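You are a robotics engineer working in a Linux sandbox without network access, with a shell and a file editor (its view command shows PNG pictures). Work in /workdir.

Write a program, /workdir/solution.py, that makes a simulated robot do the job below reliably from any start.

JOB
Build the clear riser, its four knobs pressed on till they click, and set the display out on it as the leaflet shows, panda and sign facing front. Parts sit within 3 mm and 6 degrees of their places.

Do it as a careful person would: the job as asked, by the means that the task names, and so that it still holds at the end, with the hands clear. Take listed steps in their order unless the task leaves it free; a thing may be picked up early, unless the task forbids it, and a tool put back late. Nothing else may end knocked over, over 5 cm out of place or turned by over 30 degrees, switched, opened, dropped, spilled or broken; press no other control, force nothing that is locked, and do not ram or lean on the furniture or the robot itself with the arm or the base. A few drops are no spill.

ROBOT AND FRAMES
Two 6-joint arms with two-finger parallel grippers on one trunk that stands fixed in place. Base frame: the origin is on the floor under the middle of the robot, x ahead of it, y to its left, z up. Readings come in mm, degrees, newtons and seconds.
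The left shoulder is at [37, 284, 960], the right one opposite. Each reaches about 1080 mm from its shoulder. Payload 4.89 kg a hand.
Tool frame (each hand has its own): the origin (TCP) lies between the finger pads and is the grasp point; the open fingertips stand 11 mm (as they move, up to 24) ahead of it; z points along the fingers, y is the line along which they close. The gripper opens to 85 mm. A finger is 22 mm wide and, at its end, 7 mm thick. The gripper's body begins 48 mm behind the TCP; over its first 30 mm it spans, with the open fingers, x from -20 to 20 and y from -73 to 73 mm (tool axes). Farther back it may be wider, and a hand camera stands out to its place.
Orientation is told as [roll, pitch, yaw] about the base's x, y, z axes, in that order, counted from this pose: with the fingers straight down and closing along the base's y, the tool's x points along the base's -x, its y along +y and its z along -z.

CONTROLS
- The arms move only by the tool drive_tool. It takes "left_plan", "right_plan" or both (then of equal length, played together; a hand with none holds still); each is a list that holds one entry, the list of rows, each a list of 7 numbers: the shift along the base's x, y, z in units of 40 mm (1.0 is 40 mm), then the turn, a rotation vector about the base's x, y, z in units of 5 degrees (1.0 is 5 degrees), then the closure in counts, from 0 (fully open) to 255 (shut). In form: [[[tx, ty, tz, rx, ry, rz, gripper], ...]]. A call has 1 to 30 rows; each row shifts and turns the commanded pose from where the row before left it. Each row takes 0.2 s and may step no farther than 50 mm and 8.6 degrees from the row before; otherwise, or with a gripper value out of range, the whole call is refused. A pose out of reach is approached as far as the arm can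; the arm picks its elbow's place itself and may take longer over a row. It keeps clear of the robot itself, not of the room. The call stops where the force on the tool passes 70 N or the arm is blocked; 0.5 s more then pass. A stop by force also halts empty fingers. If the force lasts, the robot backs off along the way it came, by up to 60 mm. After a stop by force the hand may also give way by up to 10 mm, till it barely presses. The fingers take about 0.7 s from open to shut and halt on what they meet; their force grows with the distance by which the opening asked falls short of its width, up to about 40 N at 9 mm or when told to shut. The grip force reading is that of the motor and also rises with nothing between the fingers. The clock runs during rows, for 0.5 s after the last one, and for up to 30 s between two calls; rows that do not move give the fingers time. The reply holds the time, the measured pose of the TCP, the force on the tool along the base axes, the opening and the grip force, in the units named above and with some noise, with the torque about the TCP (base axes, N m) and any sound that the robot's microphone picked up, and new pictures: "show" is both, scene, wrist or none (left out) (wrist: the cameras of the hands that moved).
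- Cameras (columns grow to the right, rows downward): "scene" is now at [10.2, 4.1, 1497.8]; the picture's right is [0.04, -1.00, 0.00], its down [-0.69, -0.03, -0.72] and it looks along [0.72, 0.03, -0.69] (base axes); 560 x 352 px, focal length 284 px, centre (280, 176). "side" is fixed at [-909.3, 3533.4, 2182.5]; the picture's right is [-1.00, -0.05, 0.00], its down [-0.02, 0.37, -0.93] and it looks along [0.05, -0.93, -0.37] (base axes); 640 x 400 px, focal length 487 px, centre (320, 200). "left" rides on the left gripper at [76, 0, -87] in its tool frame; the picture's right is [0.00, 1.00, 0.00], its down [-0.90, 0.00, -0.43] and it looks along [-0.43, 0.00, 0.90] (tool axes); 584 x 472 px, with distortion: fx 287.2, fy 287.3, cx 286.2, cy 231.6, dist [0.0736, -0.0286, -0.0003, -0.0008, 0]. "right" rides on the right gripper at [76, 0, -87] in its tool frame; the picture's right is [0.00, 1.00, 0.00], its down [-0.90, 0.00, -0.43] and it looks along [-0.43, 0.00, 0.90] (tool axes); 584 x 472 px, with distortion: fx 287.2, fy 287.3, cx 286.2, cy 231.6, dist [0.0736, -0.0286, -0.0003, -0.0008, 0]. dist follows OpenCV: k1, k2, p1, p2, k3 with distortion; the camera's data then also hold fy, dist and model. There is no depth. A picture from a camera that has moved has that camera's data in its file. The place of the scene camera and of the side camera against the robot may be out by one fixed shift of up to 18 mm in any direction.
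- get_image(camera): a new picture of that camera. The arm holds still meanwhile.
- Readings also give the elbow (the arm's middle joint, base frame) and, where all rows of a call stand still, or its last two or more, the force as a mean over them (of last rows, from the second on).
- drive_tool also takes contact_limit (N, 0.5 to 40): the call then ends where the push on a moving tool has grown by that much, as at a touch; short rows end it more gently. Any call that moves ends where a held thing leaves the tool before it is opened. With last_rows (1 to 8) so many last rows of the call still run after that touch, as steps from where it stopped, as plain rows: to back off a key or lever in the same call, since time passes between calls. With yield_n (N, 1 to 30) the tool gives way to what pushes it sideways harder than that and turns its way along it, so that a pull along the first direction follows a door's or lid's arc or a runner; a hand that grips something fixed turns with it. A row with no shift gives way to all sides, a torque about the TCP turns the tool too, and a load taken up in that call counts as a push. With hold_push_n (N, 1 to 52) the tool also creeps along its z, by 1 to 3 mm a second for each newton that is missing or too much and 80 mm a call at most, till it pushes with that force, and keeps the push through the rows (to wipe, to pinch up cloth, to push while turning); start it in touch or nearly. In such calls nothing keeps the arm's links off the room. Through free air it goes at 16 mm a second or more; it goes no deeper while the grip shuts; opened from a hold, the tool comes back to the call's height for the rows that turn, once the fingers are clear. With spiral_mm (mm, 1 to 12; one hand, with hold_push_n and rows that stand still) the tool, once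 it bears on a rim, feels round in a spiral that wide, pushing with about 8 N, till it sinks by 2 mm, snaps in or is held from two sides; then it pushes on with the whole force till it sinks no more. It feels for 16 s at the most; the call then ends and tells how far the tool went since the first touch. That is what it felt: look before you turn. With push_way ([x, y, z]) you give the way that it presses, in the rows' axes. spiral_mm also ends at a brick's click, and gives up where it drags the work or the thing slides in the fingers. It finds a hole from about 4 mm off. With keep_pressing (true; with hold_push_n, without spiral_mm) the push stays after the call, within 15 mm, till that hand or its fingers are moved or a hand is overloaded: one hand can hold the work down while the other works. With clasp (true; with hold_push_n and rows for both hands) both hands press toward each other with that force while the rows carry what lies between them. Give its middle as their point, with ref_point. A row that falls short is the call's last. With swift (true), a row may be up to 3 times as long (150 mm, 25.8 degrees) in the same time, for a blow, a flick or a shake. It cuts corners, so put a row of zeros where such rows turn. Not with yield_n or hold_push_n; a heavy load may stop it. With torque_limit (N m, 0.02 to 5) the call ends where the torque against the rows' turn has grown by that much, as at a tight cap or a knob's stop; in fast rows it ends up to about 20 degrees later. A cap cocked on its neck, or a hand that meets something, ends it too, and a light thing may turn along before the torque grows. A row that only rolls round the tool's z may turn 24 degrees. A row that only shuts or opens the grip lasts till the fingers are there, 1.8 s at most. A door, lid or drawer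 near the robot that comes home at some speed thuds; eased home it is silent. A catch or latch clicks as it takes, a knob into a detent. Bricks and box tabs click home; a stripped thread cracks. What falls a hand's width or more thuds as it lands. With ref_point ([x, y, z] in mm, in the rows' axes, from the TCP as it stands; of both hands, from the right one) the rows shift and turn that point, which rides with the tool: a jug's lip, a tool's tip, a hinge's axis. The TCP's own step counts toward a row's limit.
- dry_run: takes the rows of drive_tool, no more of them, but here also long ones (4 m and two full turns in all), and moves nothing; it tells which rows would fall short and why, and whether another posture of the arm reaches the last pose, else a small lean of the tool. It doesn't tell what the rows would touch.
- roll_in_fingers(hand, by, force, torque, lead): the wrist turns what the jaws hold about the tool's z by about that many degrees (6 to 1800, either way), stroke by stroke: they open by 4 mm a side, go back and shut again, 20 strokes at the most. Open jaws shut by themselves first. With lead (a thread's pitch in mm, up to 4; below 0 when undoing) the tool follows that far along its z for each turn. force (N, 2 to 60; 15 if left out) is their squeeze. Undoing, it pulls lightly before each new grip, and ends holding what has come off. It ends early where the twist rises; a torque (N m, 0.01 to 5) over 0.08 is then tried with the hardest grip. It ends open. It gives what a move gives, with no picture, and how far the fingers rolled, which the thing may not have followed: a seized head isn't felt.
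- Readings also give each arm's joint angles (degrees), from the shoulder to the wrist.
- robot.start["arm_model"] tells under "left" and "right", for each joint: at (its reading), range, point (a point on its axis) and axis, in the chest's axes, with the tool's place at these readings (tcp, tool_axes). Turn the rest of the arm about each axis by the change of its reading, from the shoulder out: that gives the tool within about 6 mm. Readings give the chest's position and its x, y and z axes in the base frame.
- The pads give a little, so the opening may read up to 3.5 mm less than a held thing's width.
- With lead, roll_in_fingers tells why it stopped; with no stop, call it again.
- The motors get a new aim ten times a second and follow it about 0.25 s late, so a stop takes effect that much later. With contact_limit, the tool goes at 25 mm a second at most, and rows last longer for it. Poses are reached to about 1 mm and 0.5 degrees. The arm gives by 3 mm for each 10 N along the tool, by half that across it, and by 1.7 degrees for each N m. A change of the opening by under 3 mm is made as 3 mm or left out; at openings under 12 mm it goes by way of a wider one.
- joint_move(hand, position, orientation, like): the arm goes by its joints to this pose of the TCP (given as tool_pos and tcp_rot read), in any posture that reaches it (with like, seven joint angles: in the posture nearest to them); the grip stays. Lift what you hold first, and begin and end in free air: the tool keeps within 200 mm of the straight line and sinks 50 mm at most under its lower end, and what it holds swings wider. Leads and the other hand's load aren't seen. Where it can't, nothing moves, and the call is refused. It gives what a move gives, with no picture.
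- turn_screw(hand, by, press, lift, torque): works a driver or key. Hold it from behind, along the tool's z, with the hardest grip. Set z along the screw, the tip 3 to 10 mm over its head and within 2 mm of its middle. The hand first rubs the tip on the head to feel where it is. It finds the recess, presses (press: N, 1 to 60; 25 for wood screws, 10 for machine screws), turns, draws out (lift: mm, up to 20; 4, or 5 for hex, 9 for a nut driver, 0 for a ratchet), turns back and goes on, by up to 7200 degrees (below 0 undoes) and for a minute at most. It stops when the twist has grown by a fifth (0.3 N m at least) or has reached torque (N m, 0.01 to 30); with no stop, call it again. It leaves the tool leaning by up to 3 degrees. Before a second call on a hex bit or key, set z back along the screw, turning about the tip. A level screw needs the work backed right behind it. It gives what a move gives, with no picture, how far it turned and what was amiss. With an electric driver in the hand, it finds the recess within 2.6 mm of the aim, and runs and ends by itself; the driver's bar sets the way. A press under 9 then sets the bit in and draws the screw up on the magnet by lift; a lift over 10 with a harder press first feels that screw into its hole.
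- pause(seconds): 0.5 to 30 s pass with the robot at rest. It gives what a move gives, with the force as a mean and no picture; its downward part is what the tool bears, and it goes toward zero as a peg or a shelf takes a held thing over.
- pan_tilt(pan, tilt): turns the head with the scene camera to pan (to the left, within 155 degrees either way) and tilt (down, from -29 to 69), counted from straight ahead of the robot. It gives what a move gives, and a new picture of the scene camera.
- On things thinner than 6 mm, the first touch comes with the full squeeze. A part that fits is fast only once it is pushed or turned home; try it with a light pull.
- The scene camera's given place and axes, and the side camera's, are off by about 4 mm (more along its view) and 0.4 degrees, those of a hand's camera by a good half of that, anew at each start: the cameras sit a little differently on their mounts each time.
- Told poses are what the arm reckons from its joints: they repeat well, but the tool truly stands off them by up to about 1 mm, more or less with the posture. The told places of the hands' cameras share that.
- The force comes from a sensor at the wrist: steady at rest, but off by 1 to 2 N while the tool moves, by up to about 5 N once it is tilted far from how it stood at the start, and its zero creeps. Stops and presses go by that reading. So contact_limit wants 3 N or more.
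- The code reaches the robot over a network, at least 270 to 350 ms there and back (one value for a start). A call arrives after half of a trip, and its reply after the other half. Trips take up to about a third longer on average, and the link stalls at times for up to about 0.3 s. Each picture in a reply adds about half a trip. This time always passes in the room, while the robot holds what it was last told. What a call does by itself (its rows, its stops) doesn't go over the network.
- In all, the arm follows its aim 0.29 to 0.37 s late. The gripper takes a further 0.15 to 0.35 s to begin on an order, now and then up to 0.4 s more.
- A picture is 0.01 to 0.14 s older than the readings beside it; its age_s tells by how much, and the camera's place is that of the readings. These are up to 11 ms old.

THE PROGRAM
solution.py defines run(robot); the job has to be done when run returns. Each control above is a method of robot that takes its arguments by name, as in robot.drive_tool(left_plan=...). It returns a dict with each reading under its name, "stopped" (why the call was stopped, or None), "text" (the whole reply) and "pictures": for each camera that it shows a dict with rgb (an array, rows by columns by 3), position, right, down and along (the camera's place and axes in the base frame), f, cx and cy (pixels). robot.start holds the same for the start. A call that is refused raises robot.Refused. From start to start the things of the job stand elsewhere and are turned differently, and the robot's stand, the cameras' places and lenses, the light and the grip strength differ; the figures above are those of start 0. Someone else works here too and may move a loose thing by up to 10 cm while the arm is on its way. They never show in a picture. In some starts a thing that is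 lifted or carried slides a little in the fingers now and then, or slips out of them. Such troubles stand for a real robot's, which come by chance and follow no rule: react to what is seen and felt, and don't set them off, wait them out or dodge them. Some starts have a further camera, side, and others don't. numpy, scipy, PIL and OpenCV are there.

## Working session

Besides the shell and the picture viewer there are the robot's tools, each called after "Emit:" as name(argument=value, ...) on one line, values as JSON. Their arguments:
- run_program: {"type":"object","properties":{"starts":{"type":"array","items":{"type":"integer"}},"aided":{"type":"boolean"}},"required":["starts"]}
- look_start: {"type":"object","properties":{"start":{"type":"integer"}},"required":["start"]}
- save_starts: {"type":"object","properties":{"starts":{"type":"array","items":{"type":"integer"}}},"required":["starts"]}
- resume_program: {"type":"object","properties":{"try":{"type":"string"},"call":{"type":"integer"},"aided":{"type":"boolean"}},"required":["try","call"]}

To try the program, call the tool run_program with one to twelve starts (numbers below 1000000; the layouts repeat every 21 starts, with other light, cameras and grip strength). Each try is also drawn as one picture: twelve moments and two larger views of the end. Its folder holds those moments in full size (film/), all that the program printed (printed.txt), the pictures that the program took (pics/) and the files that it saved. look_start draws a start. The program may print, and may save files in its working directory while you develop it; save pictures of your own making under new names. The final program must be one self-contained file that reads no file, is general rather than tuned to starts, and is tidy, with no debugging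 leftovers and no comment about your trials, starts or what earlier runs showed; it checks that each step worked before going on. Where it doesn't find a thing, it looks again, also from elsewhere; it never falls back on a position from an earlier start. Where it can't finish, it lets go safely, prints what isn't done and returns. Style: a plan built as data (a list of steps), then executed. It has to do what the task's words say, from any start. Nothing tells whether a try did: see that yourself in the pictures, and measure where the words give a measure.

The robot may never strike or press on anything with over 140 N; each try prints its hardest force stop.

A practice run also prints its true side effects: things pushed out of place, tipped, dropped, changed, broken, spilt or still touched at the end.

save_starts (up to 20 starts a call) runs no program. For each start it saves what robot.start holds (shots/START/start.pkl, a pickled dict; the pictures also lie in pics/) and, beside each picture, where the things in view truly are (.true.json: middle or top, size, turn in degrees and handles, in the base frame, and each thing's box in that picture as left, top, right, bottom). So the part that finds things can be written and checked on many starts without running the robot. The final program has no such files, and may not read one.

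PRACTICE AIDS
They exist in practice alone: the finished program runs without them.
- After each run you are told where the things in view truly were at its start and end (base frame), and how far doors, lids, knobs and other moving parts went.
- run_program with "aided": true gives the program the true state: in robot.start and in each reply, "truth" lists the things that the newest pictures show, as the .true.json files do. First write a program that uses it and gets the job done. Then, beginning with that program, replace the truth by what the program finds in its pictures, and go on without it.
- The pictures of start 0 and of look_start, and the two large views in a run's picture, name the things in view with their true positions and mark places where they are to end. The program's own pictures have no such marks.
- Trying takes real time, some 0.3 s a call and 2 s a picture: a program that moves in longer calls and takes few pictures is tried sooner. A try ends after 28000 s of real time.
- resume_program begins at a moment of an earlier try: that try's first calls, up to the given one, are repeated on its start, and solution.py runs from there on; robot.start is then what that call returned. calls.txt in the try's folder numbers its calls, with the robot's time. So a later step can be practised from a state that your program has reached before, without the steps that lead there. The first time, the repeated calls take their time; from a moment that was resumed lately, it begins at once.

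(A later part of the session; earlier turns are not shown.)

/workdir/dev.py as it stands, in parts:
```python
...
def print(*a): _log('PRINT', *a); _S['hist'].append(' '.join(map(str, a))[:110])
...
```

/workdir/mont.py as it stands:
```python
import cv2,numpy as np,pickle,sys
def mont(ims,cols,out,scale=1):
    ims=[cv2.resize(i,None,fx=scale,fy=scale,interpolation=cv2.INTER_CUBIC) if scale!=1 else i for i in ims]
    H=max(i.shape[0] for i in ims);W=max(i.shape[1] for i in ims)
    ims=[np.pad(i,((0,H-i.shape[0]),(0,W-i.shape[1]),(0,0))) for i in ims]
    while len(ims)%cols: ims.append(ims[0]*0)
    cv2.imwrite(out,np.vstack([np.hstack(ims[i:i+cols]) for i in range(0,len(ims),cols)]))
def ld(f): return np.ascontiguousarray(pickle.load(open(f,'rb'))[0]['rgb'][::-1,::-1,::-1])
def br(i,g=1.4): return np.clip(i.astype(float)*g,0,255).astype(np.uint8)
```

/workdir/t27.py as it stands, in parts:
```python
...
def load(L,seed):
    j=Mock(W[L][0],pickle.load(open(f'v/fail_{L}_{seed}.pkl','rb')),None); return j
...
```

```bash
cd /workdir && awk '/STEP press knob 1/,/END/' runs/033_start112/log.txt | cut -c1-230 | head -50; awk '/STEP stand post 1/,/STEP stand the sign/' runs/033_start112/log.txt | grep -v look | cut -c1-200 | grep -i "post\|TOUCH\|push"
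```

```text
 763.1 STEP press knob 1 till it clicks call 278
 768.2   #279 l 13 d [ 73.3 326.    4.9] g 255  -> [873.9, 181.8, 925.0] F [0.1, 0.1, 0.9] w 0.0 28.8 
 768.2   look p071_press_knob_l 
 768.2   confirm plinth True n 370 share 0.42 like 0.50 [801.9  18.1 740. ] -89.4 err [-0.2 -0.9  0. ] yaw -0.4 tilt 0.0/0
 770.4   #281 l 2 d [ 0.3 -0.2  0. ] g 255  -> [873.9, 181.7, 925.3] F [0.3, -0.1, 1.0] w 0.0 28.4 
 774.0   #282 l 15 d [  0.3  -0.1 -36.8] g 255 {'contact_limit': 4} -> [875.5, 181.6, 895.7] F [0.5, 0.2, 1.6] w 0.0 28.5 stopped in row 14: TOUCH
 777.1   #283 l 10 d [0. 0. 0.] g 255 {'hold_push_n': 20} -> [876.5, 181.7, 894.0] F [1.7, 1.1, 19.4] w 0.0 25.9 
 778.5   #284 l 2 d [0.  0.  4.4] g 255  -> [875.5, 181.9, 894.0] F [1.0, 0.3, 11.7] w 0.0 26.0 
 780.0   #285 l 2 d [0.  0.  2.4] g 255  -> [875.3, 181.7, 894.1] F [0.3, -0.2, 8.0] w 0.0 26.1 
 781.4   #286 l 2 d [0.  0.  1.5] g 255  -> [875.6, 181.6, 894.1] F [0.1, 0.0, 6.4] w 0.0 25.6 
 784.5   #287 l 10 d [0. 0. 0.] g 255 {'hold_push_n': 35} -> [877.4, 182.1, 892.8] F [1.7, 2.1, 35.0] w 0.0 26.3 
 786.0   #288 l 2 d [0.  0.  8.2] g 255  -> [876.1, 181.7, 893.0] F [1.1, 0.6, 21.8] w 0.0 26.1 
 787.4   #289 l 2 d [0. 0. 5.] g 255  -> [875.6, 181.4, 893.2] F [0.3, -0.2, 13.6] w 0.0 25.8 
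 788.8   #290 l 2 d [0.  0.  2.9] g 255  -> [875.1, 181.0, 893.6] F [0.0, -0.5, 10.3] w 0.0 25.7 
 791.9   #291 l 10 d [0. 0. 0.] g 255 {'hold_push_n': 50} -> [878.8, 181.9, 891.8] F [0.6, 4.6, 50.1] w 0.0 26.4 
 793.3   #292 l 2 d [ 0.  0. 12.] g 255  -> [874.4, 181.7, 875.4] F [-0.1, 0.1, 0.2] w 0.0 29.1 
 793.3 PRINT press knob 1 till it clicks: the left arm did not get through (it fell short); trying again
 795.7   #293 l 5 d [-0.2 -0.1 49.7] g 255  -> [874.5, 181.6, 924.9] F [0.7, -0.2, -0.4] w 0.0 29.2 
 795.7   look p072_press_knob_l 
 795.7   confirm plinth True n 292 share 0.33 like 0.39 [801.6  18.3 740. ] -89.4 err [-0.5 -0.7  0. ] yaw -0.4 tilt 0.0/0
 798.0   #295 l 2 d [-0.7  0.2  0. ] g 255  -> [873.7, 181.6, 924.9] F [1.1, 0.0, 0.0] w 0.0 28.9 
 802.0   #296 l 15 d [  0.1   0.2 -36.4] g 255 {'contact_limit': 4} -> [873.6, 181.4, 889.0] F [0.5, -0.3, 0.3] w 0.0 28.9 
 802.0 PRINT press knob 1 till it clicks: the fingertips do not bear on the knob; trying again
 804.2   #297 l 4 d [ 0.2  0.4 36.1] g 255  -> [874.2, 182.5, 924.6] F [0.9, -0.5, 0.3] w 0.0 29.0 
 804.2   look p073_press_knob_l 
 804.2   confirm plinth True n 287 share 0.32 like 0.39 [801.5  18.2 740. ] -89.4 err [-0.6 -0.8  0. ] yaw -0.4 tilt 0.0/0
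 806.5   #299 l 2 d [-0.5 -0.8  0. ] g 255  -> [874.0, 181.3, 924.7] F [0.3, -0.1, 0.3] w 0.0 28.5 
 810.5   #300 l 15 d [ -0.3   0.4 -36.2] g 255 {'contact_limit': 4} -> [872.7, 181.1, 888.5] F [1.2, 0.5, 0.8] w 0.0 29.2 
 810.5 PRINT press knob 1 till it clicks: the fingertips do not bear on the knob; trying again
 812.8   #301 l 4 d [ 1.   0.6 36.6] g 255  -> [874.2, 182.1, 925.0] F [0.7, -0.3, -0.2] w 0.0 28.7 
 812.8   look p074_press_knob_l 
 812.8   confirm plinth True n 275 share 0.31 like 0.43 [801.5  18.3 740. ] -89.4 err [-0.6 -0.7  0. ] yaw -0.4 tilt 0.0/0
 815.0   #303 l 2 d [-0.4 -0.3  0. ] g 255  -> [874.2, 182.0, 925.0] F [0.7, -0.1, 0.2] w 0.0 29.3 
 819.0   #304 l 15 d [ -0.4  -0.2 -36.5] g 255 {'contact_limit': 4} -> [873.2, 181.9, 888.9] F [0.5, 0.5, 0.9] w 0.0 28.7 
 819.0 PRINT press knob 1 till it clicks: the fingertips do not bear on the knob; trying again
 821.2   #305 l 4 d [ 0.6 -0.1 36.3] g 255  -> [873.8, 181.8, 925.3] F [0.3, 0.2, 0.1] w 0.0 28.9 
 821.2   look p075_press_knob_l 
 821.2   confirm plinth True n 287 share 0.32 like 0.38 [801.5  18.4 740. ] -89.4 err [-0.6 -0.7  0. ] yaw -0.4 tilt 0.0/0
 823.5   #307 l 2 d [-0.1  0.1  0. ] g 255  -> [873.8, 181.7, 925.1] F [-0.2, 0.4, 0.4] w 0.0 29.4 
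 827.5   #308 l 15 d [ -0.1   0.2 -36.6] g 255 {'contact_limit': 4} -> [873.6, 181.5, 888.8] F [0.2, 0.1, 0.6] w 0.0 29.0 
 827.5 PRINT press knob 1 till it clicks: the fingertips do not bear on the knob; trying again
 829.7   #309 l 4 d [ 0.1  0.4 36.3] g 255  -> [873.7, 182.5, 924.5] F [0.8, 0.1, -0.1] w 0.0 29.2 
 829.7   look p076_press_knob_l 
 829.7   confirm plinth True n 274 share 0.31 like 0.43 [801.6  18.2 740. ] -89.4 err [-0.5 -0.8  0. ] yaw -0.4 tilt 0.0/0
 832.2   #311 l 2 d [ 0.1 -0.8  0. ] g 255  -> [873.9, 181.3, 924.7] F [0.1, 0.5, 0.8] w 0.0 28.9 
 836.2   #312 l 15 d [ -0.1   0.4 -36.2] g 255 {'contact_limit': 4} -> [873.7, 181.5, 888.7] F [0.7, 0.9, 1.1] w 0.0 29.1 
 836.2 PRINT press knob 1 till it clicks: the fingertips do not bear on the knob; trying again
 838.3   #313 l 4 d [ 0.1  0.2 36.4] g 255  -> [873.8, 182.6, 925.7] F [0.5, 0.2, 0.2] w 0.0 29.0 
 838.3   look p077_press_knob_l 
 838.3   confirm plinth True n 293 share 0.33 like 0.38 [801.3  18.3 740. ] -89.4 err [-0.8 -0.7  0. ] yaw -0.4 tilt 0.0/0
 210.1 STEP stand post 1 in the plinth call 73
 210.1   plan post upright [908.3 306.4 745. ] -> [874.3 181.4 747. ] L c0.3 w15 o30 | lean 0 roll -44 spare 65 | lean 0 roll -38 spare 72 0.7s
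 237.6   #82 l 25 d [  0.1   0.5 -66.4] g 246 {'contact_limit': 4} -> [874.6, 181.6, 832.8] F [0.8, -1.3, 0.3] w 14.8 35.1 stopped in row 19: TOUCH
 239.6   #83 l 5 d [0. 0. 0.] g 246 {'hold_push_n': 8} -> [874.5, 181.9, 827.9] F [-0.2, -0.6, -0.3] w 14.8 36.2 
 246.0   #86 l 11 d [ -0.1   1.  -14.9] g 246 {'contact_limit': 4} -> [878.9, 186.3, 833.8] F [-0.1, -0.1, 0.5] w 14.8 35.4 stopped in row 11: TOUCH
 257.1   confirm post True n 93 share 0.81 like 0.00 [874.  181.3 747. ] 89.9 err [-1.   0.3  0.6] yaw -0.0 tilt 0.0/0
 257.1 STEP stand post 2 in the plinth call 92
 257.1   plan post upright [906.1 354.6 745. ] -> [ 874.  -144.3  747. ] L c4.4 w15 o30 | lean 25 roll 45 spare 134 | lean 25 roll 12 spare 25 0.6s
 295.8   confirm post True n 107 share 0.74 like 0.09 [ 873.2 -144.9  747. ] 29.9 err [-0.8  0.1  0.6] yaw -0.0 tilt 0.0/0
 295.8 STEP stand post 3 in the plinth call 105
 295.8   plan post upright [904.1 403.  745. ] -> [797.9 181.4 747. ] L c0.3 w15 o30 | lean 0 roll 39 spare 76 | lean 0 roll 38 spare 145 0.7s
 324.7   #114 l 25 d [  0.5  -0.6 -67.1] g 246 {'contact_limit': 4} -> [798.3, 180.9, 833.5] F [-0.5, -0.4, -1.0] w 14.8 35.9 stopped in row 18: TOUCH
 326.8   #115 l 5 d [0. 0. 0.] g 246 {'hold_push_n': 8} -> [798.3, 180.7, 824.4] F [-0.8, 0.2, 0.6] w 14.8 35.7 
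 331.1   confirm post True n 93 share 0.83 like 0.02 [797.8 181.2 747. ] 74.9 err [-1.2 -0.8  0.6] yaw -0.0 tilt 0.0/0
 331.1 STEP stand post 4 in the plinth call 118
 331.1   plan post upright [901.7 450.6 745. ] -> [ 797.9 -144.3  747. ] L c1.2 w15 o30 | lean 10 roll -9 spare 123 | lean 10 roll -16 spare 35 1.0s
 365.4   #128 l 25 d [  0.3   0.3 -66.1] g 246 {'contact_limit': 4} -> [797.6, -144.7, 835.6] F [0.1, 0.0, 1.5] w 14.8 35.9 stopped in row 18: TOUCH
 367.4   #129 l 5 d [0. 0. 0.] g 246 {'hold_push_n': 8} -> [797.6, -144.7, 835.6] F [-0.9, 0.6, 7.9] w 14.8 35.7 
 380.7   #136 l 14 d [ -0.1  -0.2 -19.2] g 246 {'contact_limit': 4} -> [797.3, -144.2, 834.9] F [-0.7, 0.7, 1.1] w 14.8 35.9 stopped in row 8: TOUCH
 382.7   #137 l 5 d [0. 0. 0.] g 246 {'hold_push_n': 8} -> [797.1, -144.1, 834.8] F [-1.8, 1.5, 7.4] w 14.8 35.6 
 402.4   #139 l 5 d [0. 0. 0.] g 246 {'hold_push_n': 10, 'spiral_mm': 5} -> [799.0, -145.9, 820.7] F [2.4, 1.3, 8.2] w 14.8 35.7 the left tool went since the first touch: [1.7, -2.0, -1.8]
 410.0   confirm post True n 95 share 0.75 like 0.00 [ 799.8 -144.7  747. ] 44.9 err [-1.2  0.3  0.6] yaw -0.0 tilt 0.0/0
```

```bash
cd /workdir && cat sh.py | head -20; python sh.py 033_start112 57 61 70 71 72 73
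```

```text
from tv import *
a=sys.argv[1:]; marks='-n' not in a; a=[x for x in a if x!='-n']
S=shots(a[0],*map(int,a[1:])); sheet(S,min(len(S),3 if len(S)!=4 else 2),marks=marks)
```

View /workdir/v/a.png

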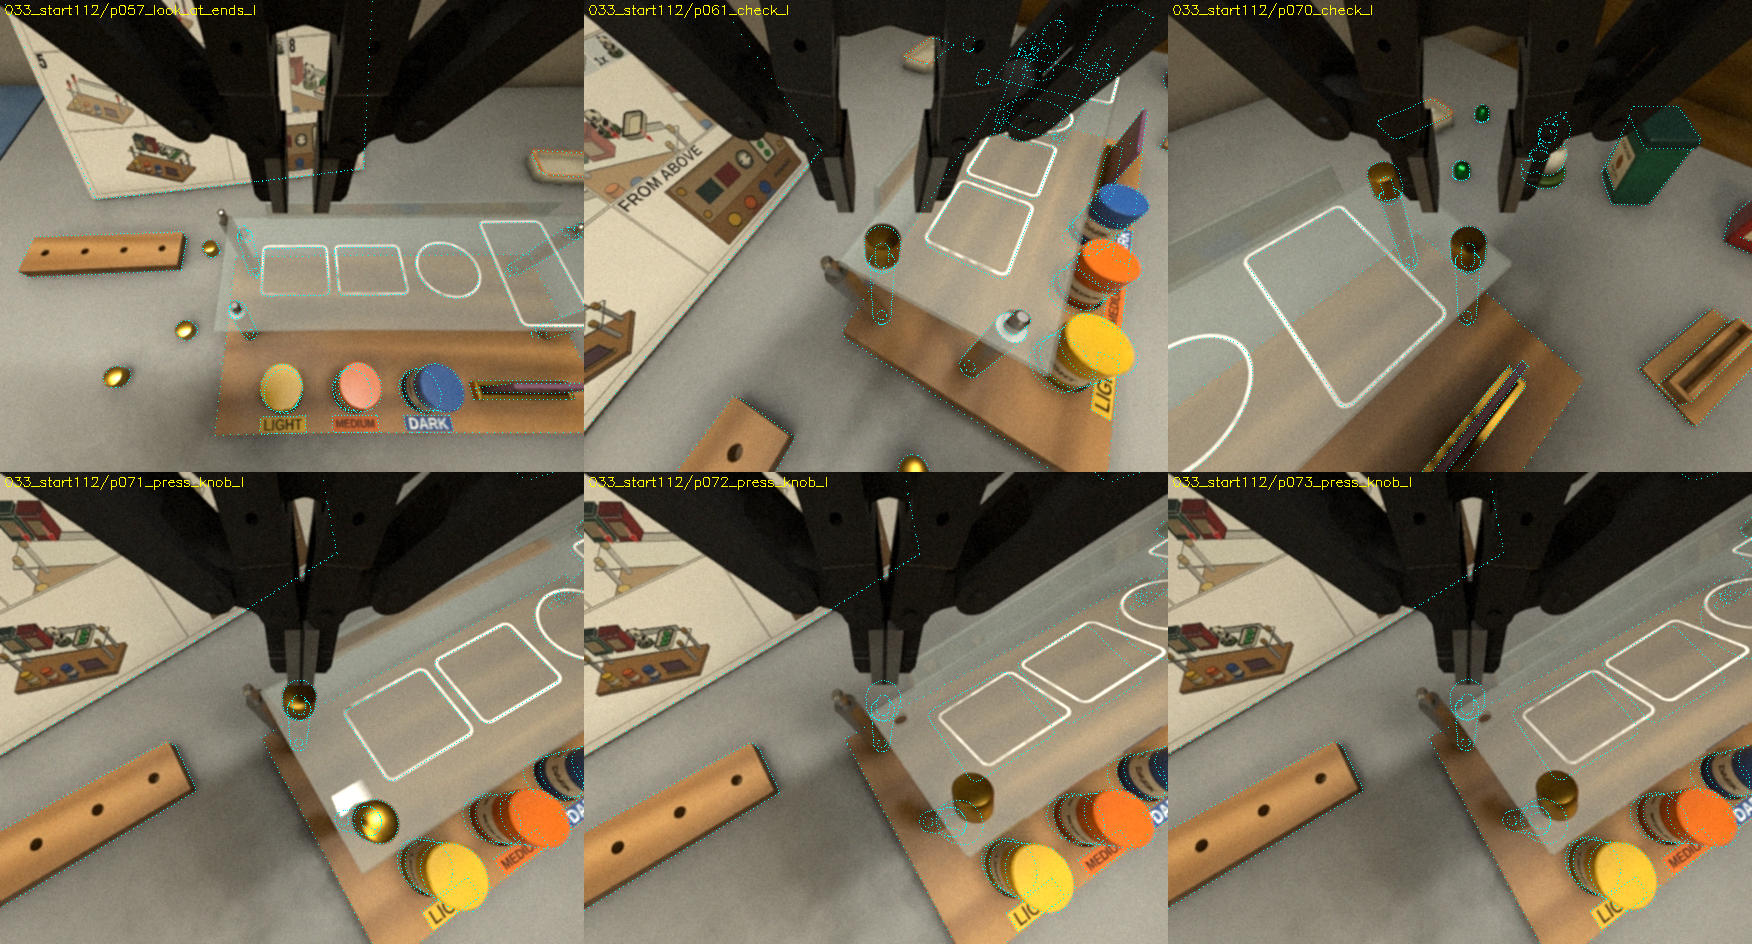

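```bash
cd /workdir && awk '/STEP stand post 1/,/STEP lay the deck/' runs/033_start112/log.txt | cut -c1-200 | grep -v "confirm plinth" | head -150; python - <<'EOF'
import pickle,glob
for f in sorted(glob.glob('/workdir/runs/033_start112/p0[2-6]*.pkl')):
    d=pickle.load(open(f,'rb'))
    print(f[-25:],[(o['centre'],o['tilt']) for o in d['truth'] if 'post' in o['name'] and o['centre'][0]>850 and 150<o['centre'][1]<220])
EOF
```

```text
 210.1 STEP stand post 1 in the plinth call 73
 210.1   plan post upright [908.3 306.4 745. ] -> [874.3 181.4 747. ] L c0.3 w15 o30 | lean 0 roll -44 spare 65 | lean 0 roll -38 spare 72 0.7s
 216.8   #74 l 17 d [142.8 399.1  -5.1] g 165  -> [908.8, 306.4, 907.2] F [0.2, -0.1, 0.1] w 29.9 0.1 
 216.8   look p029_take_l 
 216.8   confirm rack True n 382 share 0.74 like 0.96 [905.  378.6 740. ] 92.4 no truth
 219.1   #76 l 2 d [-0.7  0.2  0. ] g 165  -> [907.8, 306.4, 907.2] F [-0.1, -0.6, 0.1] w 29.9 0.1 
 223.9   #77 l 19 d [  0.3   0.2 -87.7] g 165 {'contact_limit': 6} -> [908.0, 306.5, 818.8] F [0.8, -0.1, 0.6] w 29.9 0.1 
 226.3   #78 l 4 d [0. 0. 0.] g 246  -> [908.1, 306.5, 818.9] F [0.9, -0.2, 1.0] w 14.8 35.5 
 230.7   #79 l 16 d [ -33.7 -125.2   67. ] g 246  -> [874.5, 182.0, 885.2] F [0.7, 0.5, 0.1] w 14.8 35.8 
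 230.7   look p030_set_down_l held err [ 0.4 -0.  -0.1] yaw 0.0 tilt 0.3/0
 232.8   #81 l 2 d [ 0.1 -0.3  0. ] g 246  -> [874.5, 181.2, 885.3] F [0.4, -0.2, -0.2] w 14.8 35.5 
 237.6   #82 l 25 d [  0.1   0.5 -66.4] g 246 {'contact_limit': 4} -> [874.6, 181.6, 832.8] F [0.8, -1.3, 0.3] w 14.8 35.1 stopped in row 19: TOUCH
 239.6   #83 l 5 d [0. 0. 0.] g 246 {'hold_push_n': 8} -> [874.5, 181.9, 827.9] F [-0.2, -0.6, -0.3] w 14.8 36.2 
 241.0   #84 l 2 d [ 0.  0. 19.] g 246  -> [874.5, 183.1, 846.5] F [0.2, 0.0, -0.8] w 14.8 35.9 
 242.6   #85 l 2 d [4.4 2.9 0. ] g 246  -> [879.0, 185.0, 846.8] F [0.3, -0.1, -0.7] w 14.8 35.6 
 246.0   #86 l 11 d [ -0.1   1.  -14.9] g 246 {'contact_limit': 4} -> [878.9, 186.3, 833.8] F [-0.1, -0.1, 0.5] w 14.8 35.4 stopped in row 11: TOUCH
 247.5   #87 l 2 d [0. 0. 6.] g 246  -> [878.7, 186.4, 839.4] F [0.5, -0.4, -0.2] w 14.8 35.8 
 248.9   #88 l 2 d [-4.1 -4.7  0. ] g 246  -> [874.9, 182.1, 839.4] F [0.7, -0.1, -0.3] w 14.8 35.6 
 252.9   #89 l 15 d [ -0.3  -0.4 -20.5] g 246 {'contact_limit': 4} -> [874.4, 181.5, 820.9] F [-0.8, -0.6, 3.4] w 14.8 35.7 
 254.9   #90 l 4 d [0. 0. 0.] g 190  -> [874.2, 181.6, 818.8] F [0.2, -0.2, 0.3] w 21.5 0.0 
 257.1   #91 l 5 d [ 0.   0.  90.9] g 190  -> [874.7, 181.5, 909.6] F [0.3, -0.1, -0.4] w 21.5 0.0 
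 257.1   look p031_check_l 
 257.1   confirm post True n 93 share 0.81 like 0.00 [874.  181.3 747. ] 89.9 err [-1.   0.3  0.6] yaw -0.0 tilt 0.0/0
 257.1 STEP stand post 2 in the plinth call 92
 257.1   plan post upright [906.1 354.6 745. ] -> [ 874.  -144.3  747. ] L c4.4 w15 o30 | lean 25 roll 45 spare 134 | lean 25 roll 12 spare 25 0.6s
 263.6   #93 l 18 d [ 29.2 170.7   0.3] g 165  -> [904.1, 351.9, 909.9] F [-0.2, 0.1, 0.0] w 30.4 0.0 
 263.6   look p032_take_l 
 263.6   confirm rack True n 409 share 0.81 like 0.81 [905.1 379.  740. ] 92.4 no truth
 265.9   #95 l 2 d [-0.2  0.8  0. ] g 165  -> [903.9, 353.1, 909.9] F [0.0, 0.6, 0.2] w 30.4 0.1 
 270.7   #96 l 19 d [  0.   -0.4 -88.1] g 165 {'contact_limit': 6} -> [903.9, 352.8, 821.4] F [0.3, 0.9, 0.6] w 30.4 0.0 
 273.1   #97 l 4 d [0. 0. 0.] g 246  -> [903.9, 352.8, 821.6] F [0.6, 0.8, 0.8] w 14.8 36.2 
 280.2   #98 l 30 d [ -24.  -362.4   67. ] g 246  -> [879.8, -10.2, 888.0] F [-0.2, 1.4, 0.9] w 14.8 35.6 
 283.2   #99 l 10 d [  -8.9 -133.9    0. ] g 246  -> [871.4, -143.9, 888.3] F [-0.9, 0.9, 0.9] w 14.8 36.2 
 283.2   look p033_set_down_l held err [-0.6  0.2  0.3] yaw -0.0 tilt 0.3/1
 285.3   #101 l 2 d [-0.5  0.3  0. ] g 246  -> [871.4, -144.0, 887.9] F [-0.6, 1.4, 1.2] w 14.8 35.7 
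 291.4   #102 l 25 d [ -0.5   0.4 -66.3] g 246 {'contact_limit': 4} -> [870.6, -143.6, 823.7] F [-0.4, 0.7, 3.9] w 14.8 35.1 
 293.6   #103 l 4 d [0. 0. 0.] g 190  -> [870.7, -143.5, 822.6] F [-0.7, 0.8, 2.1] w 21.5 0.0 
 295.8   #104 l 5 d [ 0.   0.  89.3] g 190  -> [870.1, -144.0, 911.5] F [-1.0, 0.6, 1.4] w 21.5 0.1 
 295.8   look p034_check_l 
 295.8   confirm post True n 107 share 0.74 like 0.09 [ 873.2 -144.9  747. ] 29.9 err [-0.8  0.1  0.6] yaw -0.0 tilt 0.0/0
 295.8 STEP stand post 3 in the plinth call 105
 295.8   plan post upright [904.1 403.  745. ] -> [797.9 181.4 747. ] L c0.3 w15 o30 | lean 0 roll 39 spare 76 | lean 0 roll 38 spare 145 0.7s
 302.8   #106 l 20 d [ 34.  547.   -3.9] g 165  -> [903.5, 403.4, 907.9] F [0.5, -0.7, 0.1] w 30.4 0.1 
 302.8   look p035_take_l 
 302.8   confirm rack True n 258 share 0.91 like 0.96 [904.8 378.7 740. ] 92.5 no truth
 304.9   #108 l 2 d [ 0.2 -0.7  0. ] g 165  -> [903.8, 402.2, 908.0] F [0.4, -0.4, 0.1] w 30.4 0.1 
 309.8   #109 l 19 d [ -0.1   0.5 -88.5] g 165 {'contact_limit': 6} -> [903.9, 402.2, 819.5] F [0.3, 0.6, 0.8] w 30.4 0.1 
 312.2   #110 l 4 d [0. 0. 0.] g 246  -> [903.9, 402.3, 819.6] F [0.1, 0.6, 0.4] w 14.8 35.8 
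 318.0   #111 l 23 d [-106.1 -221.    67. ] g 246  -> [798.6, 180.9, 887.0] F [0.8, 0.2, -1.2] w 14.8 35.8 
 318.0   look p036_set_down_l held err [-1.3 -1.   0.1] yaw -0.0 tilt 0.1/0
 320.2   #113 l 2 d [-0.5  0.7  0. ] g 246  -> [797.6, 182.2, 886.7] F [0.7, -0.4, -0.4] w 14.8 35.8 
 324.7   #114 l 25 d [  0.5  -0.6 -67.1] g 246 {'contact_limit': 4} -> [798.3, 180.9, 833.5] F [-0.5, -0.4, -1.0] w 14.8 35.9 stopped in row 18: TOUCH
 326.8   #115 l 5 d [0. 0. 0.] g 246 {'hold_push_n': 8} -> [798.3, 180.7, 824.4] F [-0.8, 0.2, 0.6] w 14.8 35.7 
 329.0   #116 l 4 d [0. 0. 0.] g 190  -> [799.2, 180.8, 824.7] F [0.1, -0.1, 0.4] w 21.5 0.0 
 331.1   #117 l 5 d [ 0.   0.  84.9] g 190  -> [798.9, 181.0, 909.1] F [0.0, -0.4, 0.2] w 21.5 0.0 
 331.1   look p037_check_l 
 331.1   confirm post True n 93 share 0.83 like 0.02 [797.8 181.2 747. ] 74.9 err [-1.2 -0.8  0.6] yaw -0.0 tilt 0.0/0
 331.1 STEP stand post 4 in the plinth call 118
 331.1   plan post upright [901.7 450.6 745. ] -> [ 797.9 -144.3  747. ] L c1.2 w15 o30 | lean 10 roll -9 spare 123 | lean 10 roll -16 spare 35 1.0s
 337.3   #119 l 13 d [101.6 269.6  -0. ] g 165  -> [899.7, 450.9, 909.0] F [-0.5, 0.5, 0.8] w 30.4 0.1 
 337.3   look p038_take_l 
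 337.3   confirm rack True n 239 share 0.90 like 0.85 [904.9 379.1 740. ] 92.6 err [-1.1  0.1  0. ] yaw -0.4 tilt 0.0/0
 339.4   #121 l 2 d [0.8 0.1 0. ] g 165  -> [900.7, 450.3, 908.9] F [-0.4, -0.1, 0.7] w 30.4 0.0 
 344.3   #122 l 19 d [ -0.2   0.7 -87.9] g 165 {'contact_limit': 6} -> [901.1, 451.3, 820.7] F [0.4, 0.1, 1.4] w 30.4 0.1 
 346.6   #123 l 4 d [0. 0. 0.] g 246  -> [901.1, 451.2, 820.7] F [0.0, 0.1, 1.4] w 14.8 35.7 
 353.8   #124 l 30 d [ -59.8 -343.3  126.8] g 246  -> [840.5, 107.8, 946.6] F [-0.5, 0.2, 0.6] w 14.8 35.5 
 358.6   #125 l 19 d [ -43.9 -251.8  -59.8] g 246  -> [796.5, -144.9, 886.8] F [0.4, 0.2, 0.1] w 14.8 35.6 
 358.6   look p039_set_down_l held err [-0.1  0.6 -0.2] yaw 0.0 tilt 0.4/1
 360.8   #127 l 2 d [1.2 0.6 0. ] g 246  -> [797.4, -144.6, 886.8] F [0.1, 0.0, 0.9] w 14.8 36.1 
 365.4   #128 l 25 d [  0.3   0.3 -66.1] g 246 {'contact_limit': 4} -> [797.6, -144.7, 835.6] F [0.1, 0.0, 1.5] w 14.8 35.9 stopped in row 18: TOUCH
 367.4   #129 l 5 d [0. 0. 0.] g 246 {'hold_push_n': 8} -> [797.6, -144.7, 835.6] F [-0.9, 0.6, 7.9] w 14.8 35.7 
 368.8   #130 l 2 d [0.  0.  1.5] g 246  -> [797.7, -144.7, 835.6] F [-0.1, 0.4, 5.0] w 14.8 36.0 
 370.2   #131 l 2 d [ 0.  0. 19.] g 246  -> [797.6, -144.5, 851.9] F [0.4, 0.8, 0.2] w 14.8 36.2 
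 371.5   #132 l 2 d [4.3 4.4 0. ] g 246  -> [801.5, -140.2, 852.1] F [0.2, -0.3, 0.8] w 14.8 35.5 
 375.4   #133 l 14 d [  0.4   0.1 -18.4] g 246 {'contact_limit': 4} -> [801.9, -140.1, 835.7] F [-0.8, 0.2, 4.3] w 14.8 36.1 
 376.8   #134 l 2 d [0. 0. 6.] g 246  -> [801.8, -140.2, 839.6] F [0.2, 0.4, 0.3] w 14.8 36.2 
 378.2   #135 l 2 d [-4.1 -4.1  0. ] g 246  -> [797.8, -144.1, 839.9] F [0.4, 0.6, 0.6] w 14.8 36.0 
 380.7   #136 l 14 d [ -0.1  -0.2 -19.2] g 246 {'contact_limit': 4} -> [797.3, -144.2, 834.9] F [-0.7, 0.7, 1.1] w 14.8 35.9 stopped in row 8: TOUCH
 382.7   #137 l 5 d [0. 0. 0.] g 246 {'hold_push_n': 8} -> [797.1, -144.1, 834.8] F [-1.8, 1.5, 7.4] w 14.8 35.6 
 384.2   #138 l 2 d [0.  0.  1.4] g 246  -> [797.5, -143.9, 832.3] F [-2.0, 0.4, 1.8] w 14.8 35.9 
 402.4   #139 l 5 d [0. 0. 0.] g 246 {'hold_push_n': 10, 'spiral_mm': 5} -> [799.0, -145.9, 820.7] F [2.4, 1.3, 8.2] w 14.8 35.7 the left tool went since the first touch: [1.7, -2.0, -1.8]
 403.8   #140 l 2 d [0.  0.  1.5] g 246  -> [799.0, -145.8, 820.7] F [1.3, 1.1, 5.4] w 14.8 36.3 
 405.2   #141 l 2 d [0.  0.  0.9] g 246  -> [798.8, -145.8, 820.7] F [3.7, 0.3, 3.3] w 14.8 36.2 
 407.9   #142 l 4 d [0. 0. 0.] g 190  -> [798.8, -145.8, 820.7] F [-0.2, 0.5, 1.3] w 21.5 0.0 
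 410.0   #143 l 5 d [ 0.   0.  90.9] g 190  -> [797.3, -146.4, 910.3] F [-0.4, 0.6, 0.8] w 21.5 0.0 
 410.0   look p040_check_l 
 410.0   confirm post True n 95 share 0.75 like 0.00 [ 799.8 -144.7  747. ] 44.9 err [-1.2  0.3  0.6] yaw -0.0 tilt 0.0/0
 410.0 STEP stand the sign in its slot call 144
 410.0   plan sign upright [ 650.4 -256.7  746. ] -> [742.5 -91.9 760. ] L c0.8 w4 o19 | lean 0 roll -62 spare 26 | lean 0 roll -62 spare 70 0.2s
 414.8   #145 l 14 d [-146.9 -110.3  -54.4] g 198  -> [650.6, -256.4, 855.7] F [0.8, -0.5, 0.2] w 18.3 0.0 
 414.8   look p041_take_l 
 414.8   confirm sign in holder True n 373 share 0.79 like 0.67 [ 650.1 -257.5  740. ] 78.0 err [0.1 0.5 0. ] yaw 0.0 tilt 0.0/0
 417.1   #147 l 2 d [-0.5 -1.1  0. ] g 198  -> [650.0, -257.7, 856.2] F [0.4, -0.1, -0.2] w 18.3 0.1 
 421.1   #148 l 15 d [  0.1   0.2 -67.8] g 198 {'contact_limit': 6} -> [649.7, -257.2, 788.5] F [0.3, -0.4, 1.1] w 18.3 0.0 
 423.2   #149 l 4 d [0. 0. 0.] g 255  -> [649.7, -257.2, 788.7] F [0.1, -0.2, 1.2] w 4.1 31.9 
 428.0   #150 l 18 d [ 92.8 165.6  72.7] g 255  -> [742.3, -91.7, 861.7] F [0.3, 0.0, 0.7] w 4.1 32.1 
 428.0   look p042_set_down_l held err [ 0.3  0.1 -0. ] yaw 0.1 tilt 0.2/0
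 430.3   #152 l 2 d [0.6 1.6 0. ] g 255  -> [743.5, -90.7, 861.6] F [0.4, -0.5, 0.2] w 4.1 31.9 
 434.8   #153 l 23 d [ -0.6   0.6 -60.9] g 255 {'contact_limit': 4} -> [742.9, -89.7, 812.2] F [1.5, -0.3, 1.0] w 4.1 31.8 stopped in row 18: TOUCH
 436.8   #154 l 5 d [0. 0. 0.] g 255 {'hold_push_n': 8} -> [743.0, -89.9, 805.9] F [3.1, 0.1, 2.1] w 4.1 32.1 
 438.3   #155 l 2 d [ 0.  0. 18.] g 255  -> [742.0, -89.9, 823.6] F [0.1, 0.0, -0.1] w 4.1 31.6 
 439.8   #156 l 2 d [ 6.9 -0.3  0. ] g 255  -> [748.5, -89.6, 823.1] F [0.6, 0.5, 0.5] w 4.1 31.9 
 442.8   #157 l 9 d [  0.4  -0.6 -10.4] g 255 {'contact_limit': 4} -> [749.3, -90.9, 815.1] F [0.3, -0.3, 1.8] w 4.1 32.0 stopped in row 9: TOUCH
 444.2   #158 l 2 d [0. 0. 6.] g 255  -> [749.4, -90.9, 821.0] F [0.2, -0.1, -0.1] w 4.1 31.9 
 445.6   #159 l 2 d [-6.5  0.8  0. ] g 255  -> [742.5, -89.8, 820.7] F [0.4, -0.1, 0.1] w 4.1 32.0 
 448.4   #160 l 15 d [  0.4  -0.3 -19.6] g 255 {'contact_limit': 4} -> [743.4, -90.0, 814.7] F [0.4, 0.0, 1.0] w 4.1 31.8 stopped in row 9: TOUCH
 450.4   #161 l 5 d [0. 0. 0.] g 255 {'hold_push_n': 8} -> [743.5, -90.1, 814.6] F [-0.5, 0.3, 7.7] w 4.1 32.3 
 451.8   #162 l 2 d [0.  0.  1.4] g 255  -> [743.5, -90.0, 814.7] F [-0.1, -0.2, 5.1] w 4.1 31.6 
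 453.2   #163 l 2 d [0.  0.  0.8] g 255  -> [743.5, -90.0, 814.7] F [-0.2, -0.3, 5.2] w 4.1 32.0 
 454.8   #164 l 2 d [0.  0.  0.8] g 255  -> [743.5, -89.9, 814.8] F [0.3, -0.3, 3.4] w 4.1 32.6 
 462.5   #165 l 5 d [0. 0. 0.] g 255 {'hold_push_n': 10, 'spiral_mm': 5} -> [743.7, -91.2, 802.7] F [-0.7, 0.0, 1.1] w 4.1 31.9 the left tool went since the first touch: [0.6, -1.2, -0.1] | stopped in
 464.8   #166 l 4 d [0. 0. 0.] g 221  -> [743.6, -91.2, 802.7] F [0.0, -0.4, 0.0] w 10.7 0.0 
 466.9   #167 l 5 d [ 0.   0.  67.1] g 221  -> [743.8, -91.2, 869.2] F [0.4, 0.1, -0.3] w 10.7 0.2 
 471.6   #168 l 18 d [-35.    0.8  -2.2] g 221  -> [709.0, -90.4, 867.0] F [-0.7, 1.2, 1.4] w 10.7 0.2 
 471.6   look p043_check_l 
 471.6   confirm sign True n 44 share 0.73 like 0.76 [742.  -93.8 760. ] -81.2 err [-1.  -1.8  0. ] yaw 7.8 tilt 0.0/0
 471.6 STEP set the yellow tin in its socket call 169
 471.6   plan yellow tin upright [693.2 342.2 740. ] -> [743.1 144.6 746. ] L c0.6 w36 o51 | lean 5 roll 39 spare 275 | lean 5 roll -3 spare 166 1.0s
 477.8   #170 l 15 d [-15.5 432.9 -15.1] g 101  -> [693.8, 343.7, 852.2] F [0.0, -0.6, 0.3] w 50.8 0.1 
 477.8   look p044_take_l 
 477.8   confirm yellow tin True n 105 share 0.61 like 0.75 [692.9 342.5 740. ] 0.0 err [-1.1 -0.5 -0.2] yaw -0.0 tilt 0.0/0
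 480.0   #172 l 2 d [-0.6 -0.9  0. ] g 101  -> [694.0, 342.5, 852.0] F [-0.1, 0.0, -0.8] w 50.8 0.2 
 484.2   #173 l 16 d [ -0.8   0.3 -71. ] g 101 {'contact_limit': 6} -> [692.1, 342.6, 781.6] F [0.5, 0.1, 0.8] w 50.8 0.0 
 486.4   #174 l 4 d [0. 0. 0.] g 182  -> [692.1, 342.6, 781.7] F [0.6, 0.3, 1.1] w 36.0 35.6 
 491.9   #175 l 22 d [  50.6 -197.8   77.5] g 182  -> [742.0, 143.6, 858.9] F [-0.1, 0.6, -0.2] w 36.0 35.5 
 491.9   look p045_set_down_l held err [-0.6 -0.5 -0.1] yaw -0.0 tilt 0.4/0
 494.1   #177 l 2 d [-1.7 -0.1  0. ] g 182  -> [739.9, 144.0, 859.2] F [-0.1, -0.1, -0.2] w 36.0 36.1 
 500.4   #178 l 26 d [  0.4  -0.5 -73.5] g 182 {'contact_limit': 4} -> [739.9, 142.9, 788.0] F [0.0, -0.2, 0.8] w 36.0 35.8 stopped in row 26: TOUCH
 502.6   #179 l 4 d [0. 0. 0.] g 126  -> [739.8, 142.9, 788.0] F [-0.1, 0.0, 0.8] w 42.9 0.0 
 504.6   #180 l 5 d [ 0.   0.  67.7] g 126  -> [739.9, 142.8, 855.8] F [0.3, -0.4, -0.1] w 42.9 0.2 
 504.6   look p046_check_l 
 504.6   confirm yellow tin True n 53 share 0.87 like 0.85 [740.7 142.8 746. ] -60.1 err [-1.3 -0.2 -0.2] yaw -0.0 tilt 0.0/0
 504.6 STEP set the orange tin in its socket call 181
 504.6   plan orange tin upright [695.2 274.4 740. ] -> [740.3  73.  746. ] L c0.3 w36 o51 | lean 0 roll 1 spare 276 | lean 0 roll 2 spare 162 0.8s
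 509.1   #182 l 7 d [-44.7 131.6  -6.8] g 101  -> [695.2, 274.6, 849.0] F [0.9, -0.4, 0.8] w 51.6 0.1 
 509.1   look p047_take_l 
 509.1   confirm orange tin True n 121 share 0.66 like 0.23 [694.6 275.2 740. ] 0.0 err [-1.4 -0.8 -0.2] yaw 0.0 tilt 0.0/0
 511.2   #184 l 2 d [-0.6  0.6  0. ] g 101  -> [695.2, 275.2, 849.2] F [0.4, 0.2, 0.6] w 51.6 0.0 
 515.3   #185 l 15 d [ -0.6   0.  -69.1] g 101 {'contact_limit': 6} -> [694.8, 274.9, 780.3] F [-0.5, -0.3, 0.8] w 51.6 0.0 
 517.6   #186 l 4 d [0. 0. 0.] g 182  -> [694.8, 274.9, 780.4] F [-0.6, 0.0, 1.3] w 36.0 35.4 
 523.0   #187 l 21 d [  45.7 -201.9  116.7] g 182  -> [740.3, 72.2, 897.2] F [0.4, 0.6, 0.1] w 36.0 35.8 
 523.0   look p048_set_down_l held err [-0.9  0.2 -0.4] yaw 0.0 tilt 0.1/0
 525.1   #189 l 2 d [0.1 0.6 0. ] g 182  -> [740.3, 73.6, 897.0] F [0.6, 0.0, 0.2] w 36.0 36.3 
 532.1   #190 l 30 d [   0.1   -0.8 -106.6] g 182 {'contact_limit': 4} -> [740.7, 73.6, 790.9] F [0.7, -0.3, 0.5] w 36.0 35.5 
 534.2   #191 l 4 d [ 0.  0. -6.] g 182 {'contact_limit': 4} -> [740.7, 73.2, 786.3] F [-0.2, -0.1, 1.0] w 36.0 35.6 stopped in row 4: TOUCH
 536.4   #192 l 4 d [0. 0. 0.] g 126  -> [740.7, 73.2, 786.3] F [0.1, 0.1, 0.9] w 42.9 0.1 
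 538.5   #193 l 5 d [ 0.   0.  68.6] g 126  -> [740.5, 73.3, 854.9] F [0.0, 0.7, -0.1] w 42.9 0.0 
 538.5   look p049_check_l 
 538.5   confirm orange tin True n 61 share 0.91 like 0.59 [740.2  73.6 746. ] -15.1 err [-1.8 -0.4 -0.2] yaw 0.0 tilt 0.0/0
 538.5 STEP set the blue tin in its socket call 194
t112/p020_calibrate_l.pkl []
t112/p021_calibrate_l.pkl []
t112/p022_calibrate_l.pkl []
_start112/p023_take_r.pkl []
start112/p024_slide_r.pkl []
_start112/p025_take_l.pkl []
start112/p026_slide_l.pkl []
2/p027_look_at_ends_l.pkl []
2/p028_look_at_ends_l.pkl []
_start112/p029_take_l.pkl []
rt112/p030_set_down_l.pkl [([874.0, 182.0, 868.0], 0)]
start112/p031_check_l.pkl [([875.0, 181.0, 803.0], 0)]
_start112/p032_take_l.pkl [([875.0, 181.0, 803.0], 0)]
rt112/p033_set_down_l.pkl [([875.0, 181.0, 803.0], 0)]
start112/p034_check_l.pkl [([875.0, 181.0, 803.0], 0)]
_start112/p035_take_l.pkl [([875.0, 181.0, 803.0], 0)]
rt112/p036_set_down_l.pkl [([875.0, 181.0, 803.0], 0)]
start112/p037_check_l.pkl [([875.0, 181.0, 803.0], 0)]
_start112/p038_take_l.pkl [([875.0, 181.0, 803.0], 0)]
rt112/p039_set_down_l.pkl [([875.0, 181.0, 803.0], 0)]
start112/p040_check_l.pkl [([882.0, 193.0, 808.0], 15)]
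_start112/p041_take_l.pkl [([882.0, 193.0, 808.0], 15)]
rt112/p042_set_down_l.pkl [([882.0, 193.0, 808.0], 15)]
start112/p043_check_l.pkl [([882.0, 193.0, 808.0], 15)]
_start112/p044_take_l.pkl [([882.0, 193.0, 808.0], 15)]
rt112/p045_set_down_l.pkl [([882.0, 193.0, 808.0], 15)]
start112/p046_check_l.pkl [([882.0, 193.0, 808.0], 15)]
_start112/p047_take_l.pkl [([882.0, 193.0, 808.0], 15)]
rt112/p048_set_down_l.pkl [([882.0, 193.0, 808.0], 15)]
start112/p049_check_l.pkl [([882.0, 193.0, 808.0], 15)]
_start112/p050_take_l.pkl [([882.0, 193.0, 808.0], 15)]
rt112/p051_set_down_l.pkl [([882.0, 193.0, 808.0], 15)]
start112/p052_check_l.pkl [([882.0, 193.0, 808.0], 15)]
2/p053_look_at_ends_l.pkl [([882.0, 193.0, 808.0], 15)]
2/p054_look_at_ends_l.pkl [([882.0, 193.0, 808.0], 15)]
_start112/p055_take_l.pkl [([882.0, 193.0, 808.0], 15)]
rt112/p056_set_down_l.pkl [([882.0, 193.0, 808.0], 15)]
2/p057_look_at_ends_l.pkl [([883.0, 194.0, 808.0], 17)]
2/p058_look_at_ends_l.pkl [([883.0, 194.0, 808.0], 17)]
_start112/p059_take_l.pkl [([883.0, 194.0, 808.0], 17)]
rt112/p060_set_down_l.pkl [([883.0, 194.0, 808.0], 17)]
start112/p061_check_l.pkl [([883.0, 194.0, 807.0], 17)]
_start112/p062_take_l.pkl [([883.0, 194.0, 807.0], 17)]
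rt112/p063_set_down_l.pkl [([883.0, 194.0, 807.0], 17)]
start112/p064_check_l.pkl [([884.0, 194.0, 807.0], 17)]
_start112/p065_take_l.pkl [([884.0, 194.0, 807.0], 17)]
rt112/p066_set_down_l.pkl [([884.0, 194.0, 807.0], 17)]
start112/p067_check_l.pkl [([884.0, 194.0, 807.0], 18)]
_start112/p068_take_l.pkl [([884.0, 194.0, 807.0], 18)]
rt112/p069_set_down_l.pkl [([884.0, 194.0, 807.0], 18)]
```

```bash
cd /workdir && sed -n 30,80p tv.py; grep -c spiral runs/0{29,32,33}_start*/log.txt | tr '\n' ' ' | sed 's/runs\///g; s/\/log.txt//g'; echo; for d in runs/0{29,32,33}_start*; do awk -v d=$d '/STEP/{s=$0} /spiral/{print substr(d,6), substr(s,13,22), $0}' $d/log.txt; done | sed 's/d \[0. 0. 0.\]//; s/{.*}//; s/the .* tool went since the first touch//' | cut -c1-260
```

```text
    for o in things or [t]:
        P=contour(v,[o])[0]
        for p in (c-k*(v.project(P)-m)).round().astype(int):
            if 0<=p.min() and p.max()<size: im[p[1],p[0]]=(255,255,0)
    return im
DIRS=sorted(glob.glob('/workdir/runs/005_start*')+glob.glob('/workdir/runs/007_start*'),key=lambda d:int(d.split('start')[1])%21)
class Shot:
    def __init__(s,f):
        d=pickle.load(open(f,'rb')); s.__dict__.update(d); s.name=f
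        d['picture']['rgb']=cv2.imdecode(d['picture']['rgb'],1)
        s.view=View(d['picture'],Lens(d['error'],d['grey']),d['tool'],d['opening'])
        s.scene=Scene(); s.scene.sides=d['sides']
        T=[Thing(k,p,lost=l) for k,p,o,r,l,pl in d['things']]
        for t,e in zip(T,d['things']): t.attach(T[e[2]] if e[2] is not None else None); t.rim,t.measured=e[5][:2] if e[5] else (0,False)
        s.scene.things=s.things=T; s.held=T[d['held']] if d['held'] is not None else None
def shots(run,*nums): return [Shot(glob.glob(f'/workdir/runs/{run}/p{n:03d}_*.pkl')[0]) for n in nums]
def sheet(S,cols=3,out='v/a.png',k=1,marks=True,g=1.3):
    ims=[]
    for s in S:
        im=draw(s.view,[t for t in s.things if not t.lost] if marks else [],g=g,k=k); cv2.putText(im,s.name.split('runs/')[1][:-4],(4,14),0,.45,(0,255,255)); ims.append(im)
    mont(ims,cols,out)
029_start84:3 029_start85:0 029_start86:4 029_start87:1 029_start88:1 029_start89:0 029_start90:1 029_start91:1 029_start92:1 029_start93:0 029_start94:0 029_start95:1 032_start100:1 032_start101:0 032_start102:1 032_start103:1 032_start105:0 032_start106:1 032_start107:1 032_start108:1 032_start96:1 032_start97:2 032_start98:2 032_start99:0 033_start109:1 033_start110:0 033_start111:0 033_start112:2 033_start113:0 033_start114:1 033_start115:0 033_start116:0 033_start117:1 033_start118:0 033_start119:2 033_start120:0 
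029_start84 stand : [-3.9, 2.5, -0.4]
029_start84 stand : [-2.1, 1.2, -11.6] | stopped in row 5: it sank and bears again, or is held from two sides; the commanded pose is now the measured one
029_start84 set : [-1.3, 1.2, -13.6] | stopped in row 5: it sank and bears again, or is held from two sides; the commanded pose is now the measured one
029_start86 stand post 2 in : [-2.7, -1.0, -12.9] | stopped in row 5: it sank and bears again, or is held from two sides; the commanded pose is now the measured one
029_start86 stand post 3 in : [-2.3, -1.0, -12.9] | stopped in row 5: it sank and bears again, or is held from two sides; the commanded pose is now the measured one
029_start86 stand post 4 in : [3.2, 1.5, -8.6] | stopped in row 5: it sank and bears again, or is held from two sides; the commanded pose is now the measured one
029_start86 stand post 4 in : [-2.3, -4.2, -14.0] | stopped in row 5: it sank and bears again, or is held from two sides; the commanded pose is now the measured one
029_start87 stand post 4 in : [-1.7, 2.7, -13.0] | stopped in row 5: it sank and bears again, or is held from two sides; the commanded pose is now the measured one
029_start88 stand : [-1.1, 3.0, -12.0] | stopped in row 5: it sank and bears again, or is held from two sides; the commanded pose is now the measured one
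029_start90 stand post 3 in : [-2.1, -1.3, -12.9] | stopped in row 5: it sank and bears again, or is held from two sides; the commanded pose is now the measured one
029_start91 stand post 2 in : [-2.1, -1.1, -12.9] | stopped in row 5: it sank and bears again, or is held from two sides; the commanded pose is now the measured one
029_start92 stand post 4 in : [-1.4, 2.7, -13.0] | stopped in row 5: it sank and bears again, or is held from two sides; the commanded pose is now the measured one
029_start95 stand post 4 in : [-0.1, 2.9, -13.0] | stopped in row 5: it sank and bears again, or is held from two sides; the commanded pose is now the measured one
032_start100 stand post 3 in : [0.6, 0.7, -12.1] | stopped in row 5: it sank and bears again, or is held from two sides; the commanded pose is now the measured one
032_start102 stand post 1 in : [-1.3, -1.6, -13.1] | stopped in row 5: it sank and bears again, or is held from two sides; the commanded pose is now the measured one
032_start103 stand : [1.0, 0.8, -11.5] | stopped in row 5: it sank and bears again, or is held from two sides; the commanded pose is now the measured one
032_start106 stand post 4 in : [-0.3, 3.6, -13.0] | stopped in row 5: it sank and bears again, or is held from two sides; the commanded pose is now the measured one
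032_start107 stand post 1 in : [-3.0, 0.8, -13.0] | stopped in row 5: it sank and bears again, or is held from two sides; the commanded pose is now the measured one
032_start108 stand post 4 in : [5.7, 2.0, -0.6]
032_start96 stand : [0.0, 1.7, -11.6] | stopped in row 5: it sank and bears again, or is held from two sides; the commanded pose is now the measured one
032_start97 stand post 2 in : [-5.1, 2.4, -1.6]
032_start97 stand post 4 in : [-2.0, -1.1, -13.0] | stopped in row 5: it sank and bears again, or is held from two sides; the commanded pose is now the measured one
032_start98 stand post 1 in : [0.1, 0.0, -12.0] | stopped in row 5: it sank and bears again, or is held from two sides; the commanded pose is now the measured one
032_start98 stand post 2 in : [-2.0, -0.7, -13.0] | stopped in row 5: it sank and bears again, or is held from two sides; the commanded pose is now the measured one
033_start109 stand post 3 in : [2.9, 2.1, -0.9]
033_start112 stand post 4 in : [1.7, -2.0, -1.8]
033_start112 stand : [0.6, -1.2, -0.1] | stopped in row 5: it sank and bears again, or is held from two sides; the commanded pose is now the measured one
033_start114 stand post 3 in : [-2.4, 1.6, -13.1] | stopped in row 5: it sank and bears again, or is held from two sides; the commanded pose is now the measured one
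033_start117 stand post 4 in : [0.0, -0.3, -12.1] | stopped in row 5: it sank and bears again, or is held from two sides; the commanded pose is now the measured one
033_start119 stand post 1 in : [-3.0, -2.4, -0.2] | stopped in row 5: it sank and bears again, or is held from two sides; the commanded pose is now the measured one
033_start119 stand post 3 in : [-2.6, -0.8, -13.1] | stopped in row 5: it sank and bears again, or is held from two sides; the commanded pose is now the measured one
```

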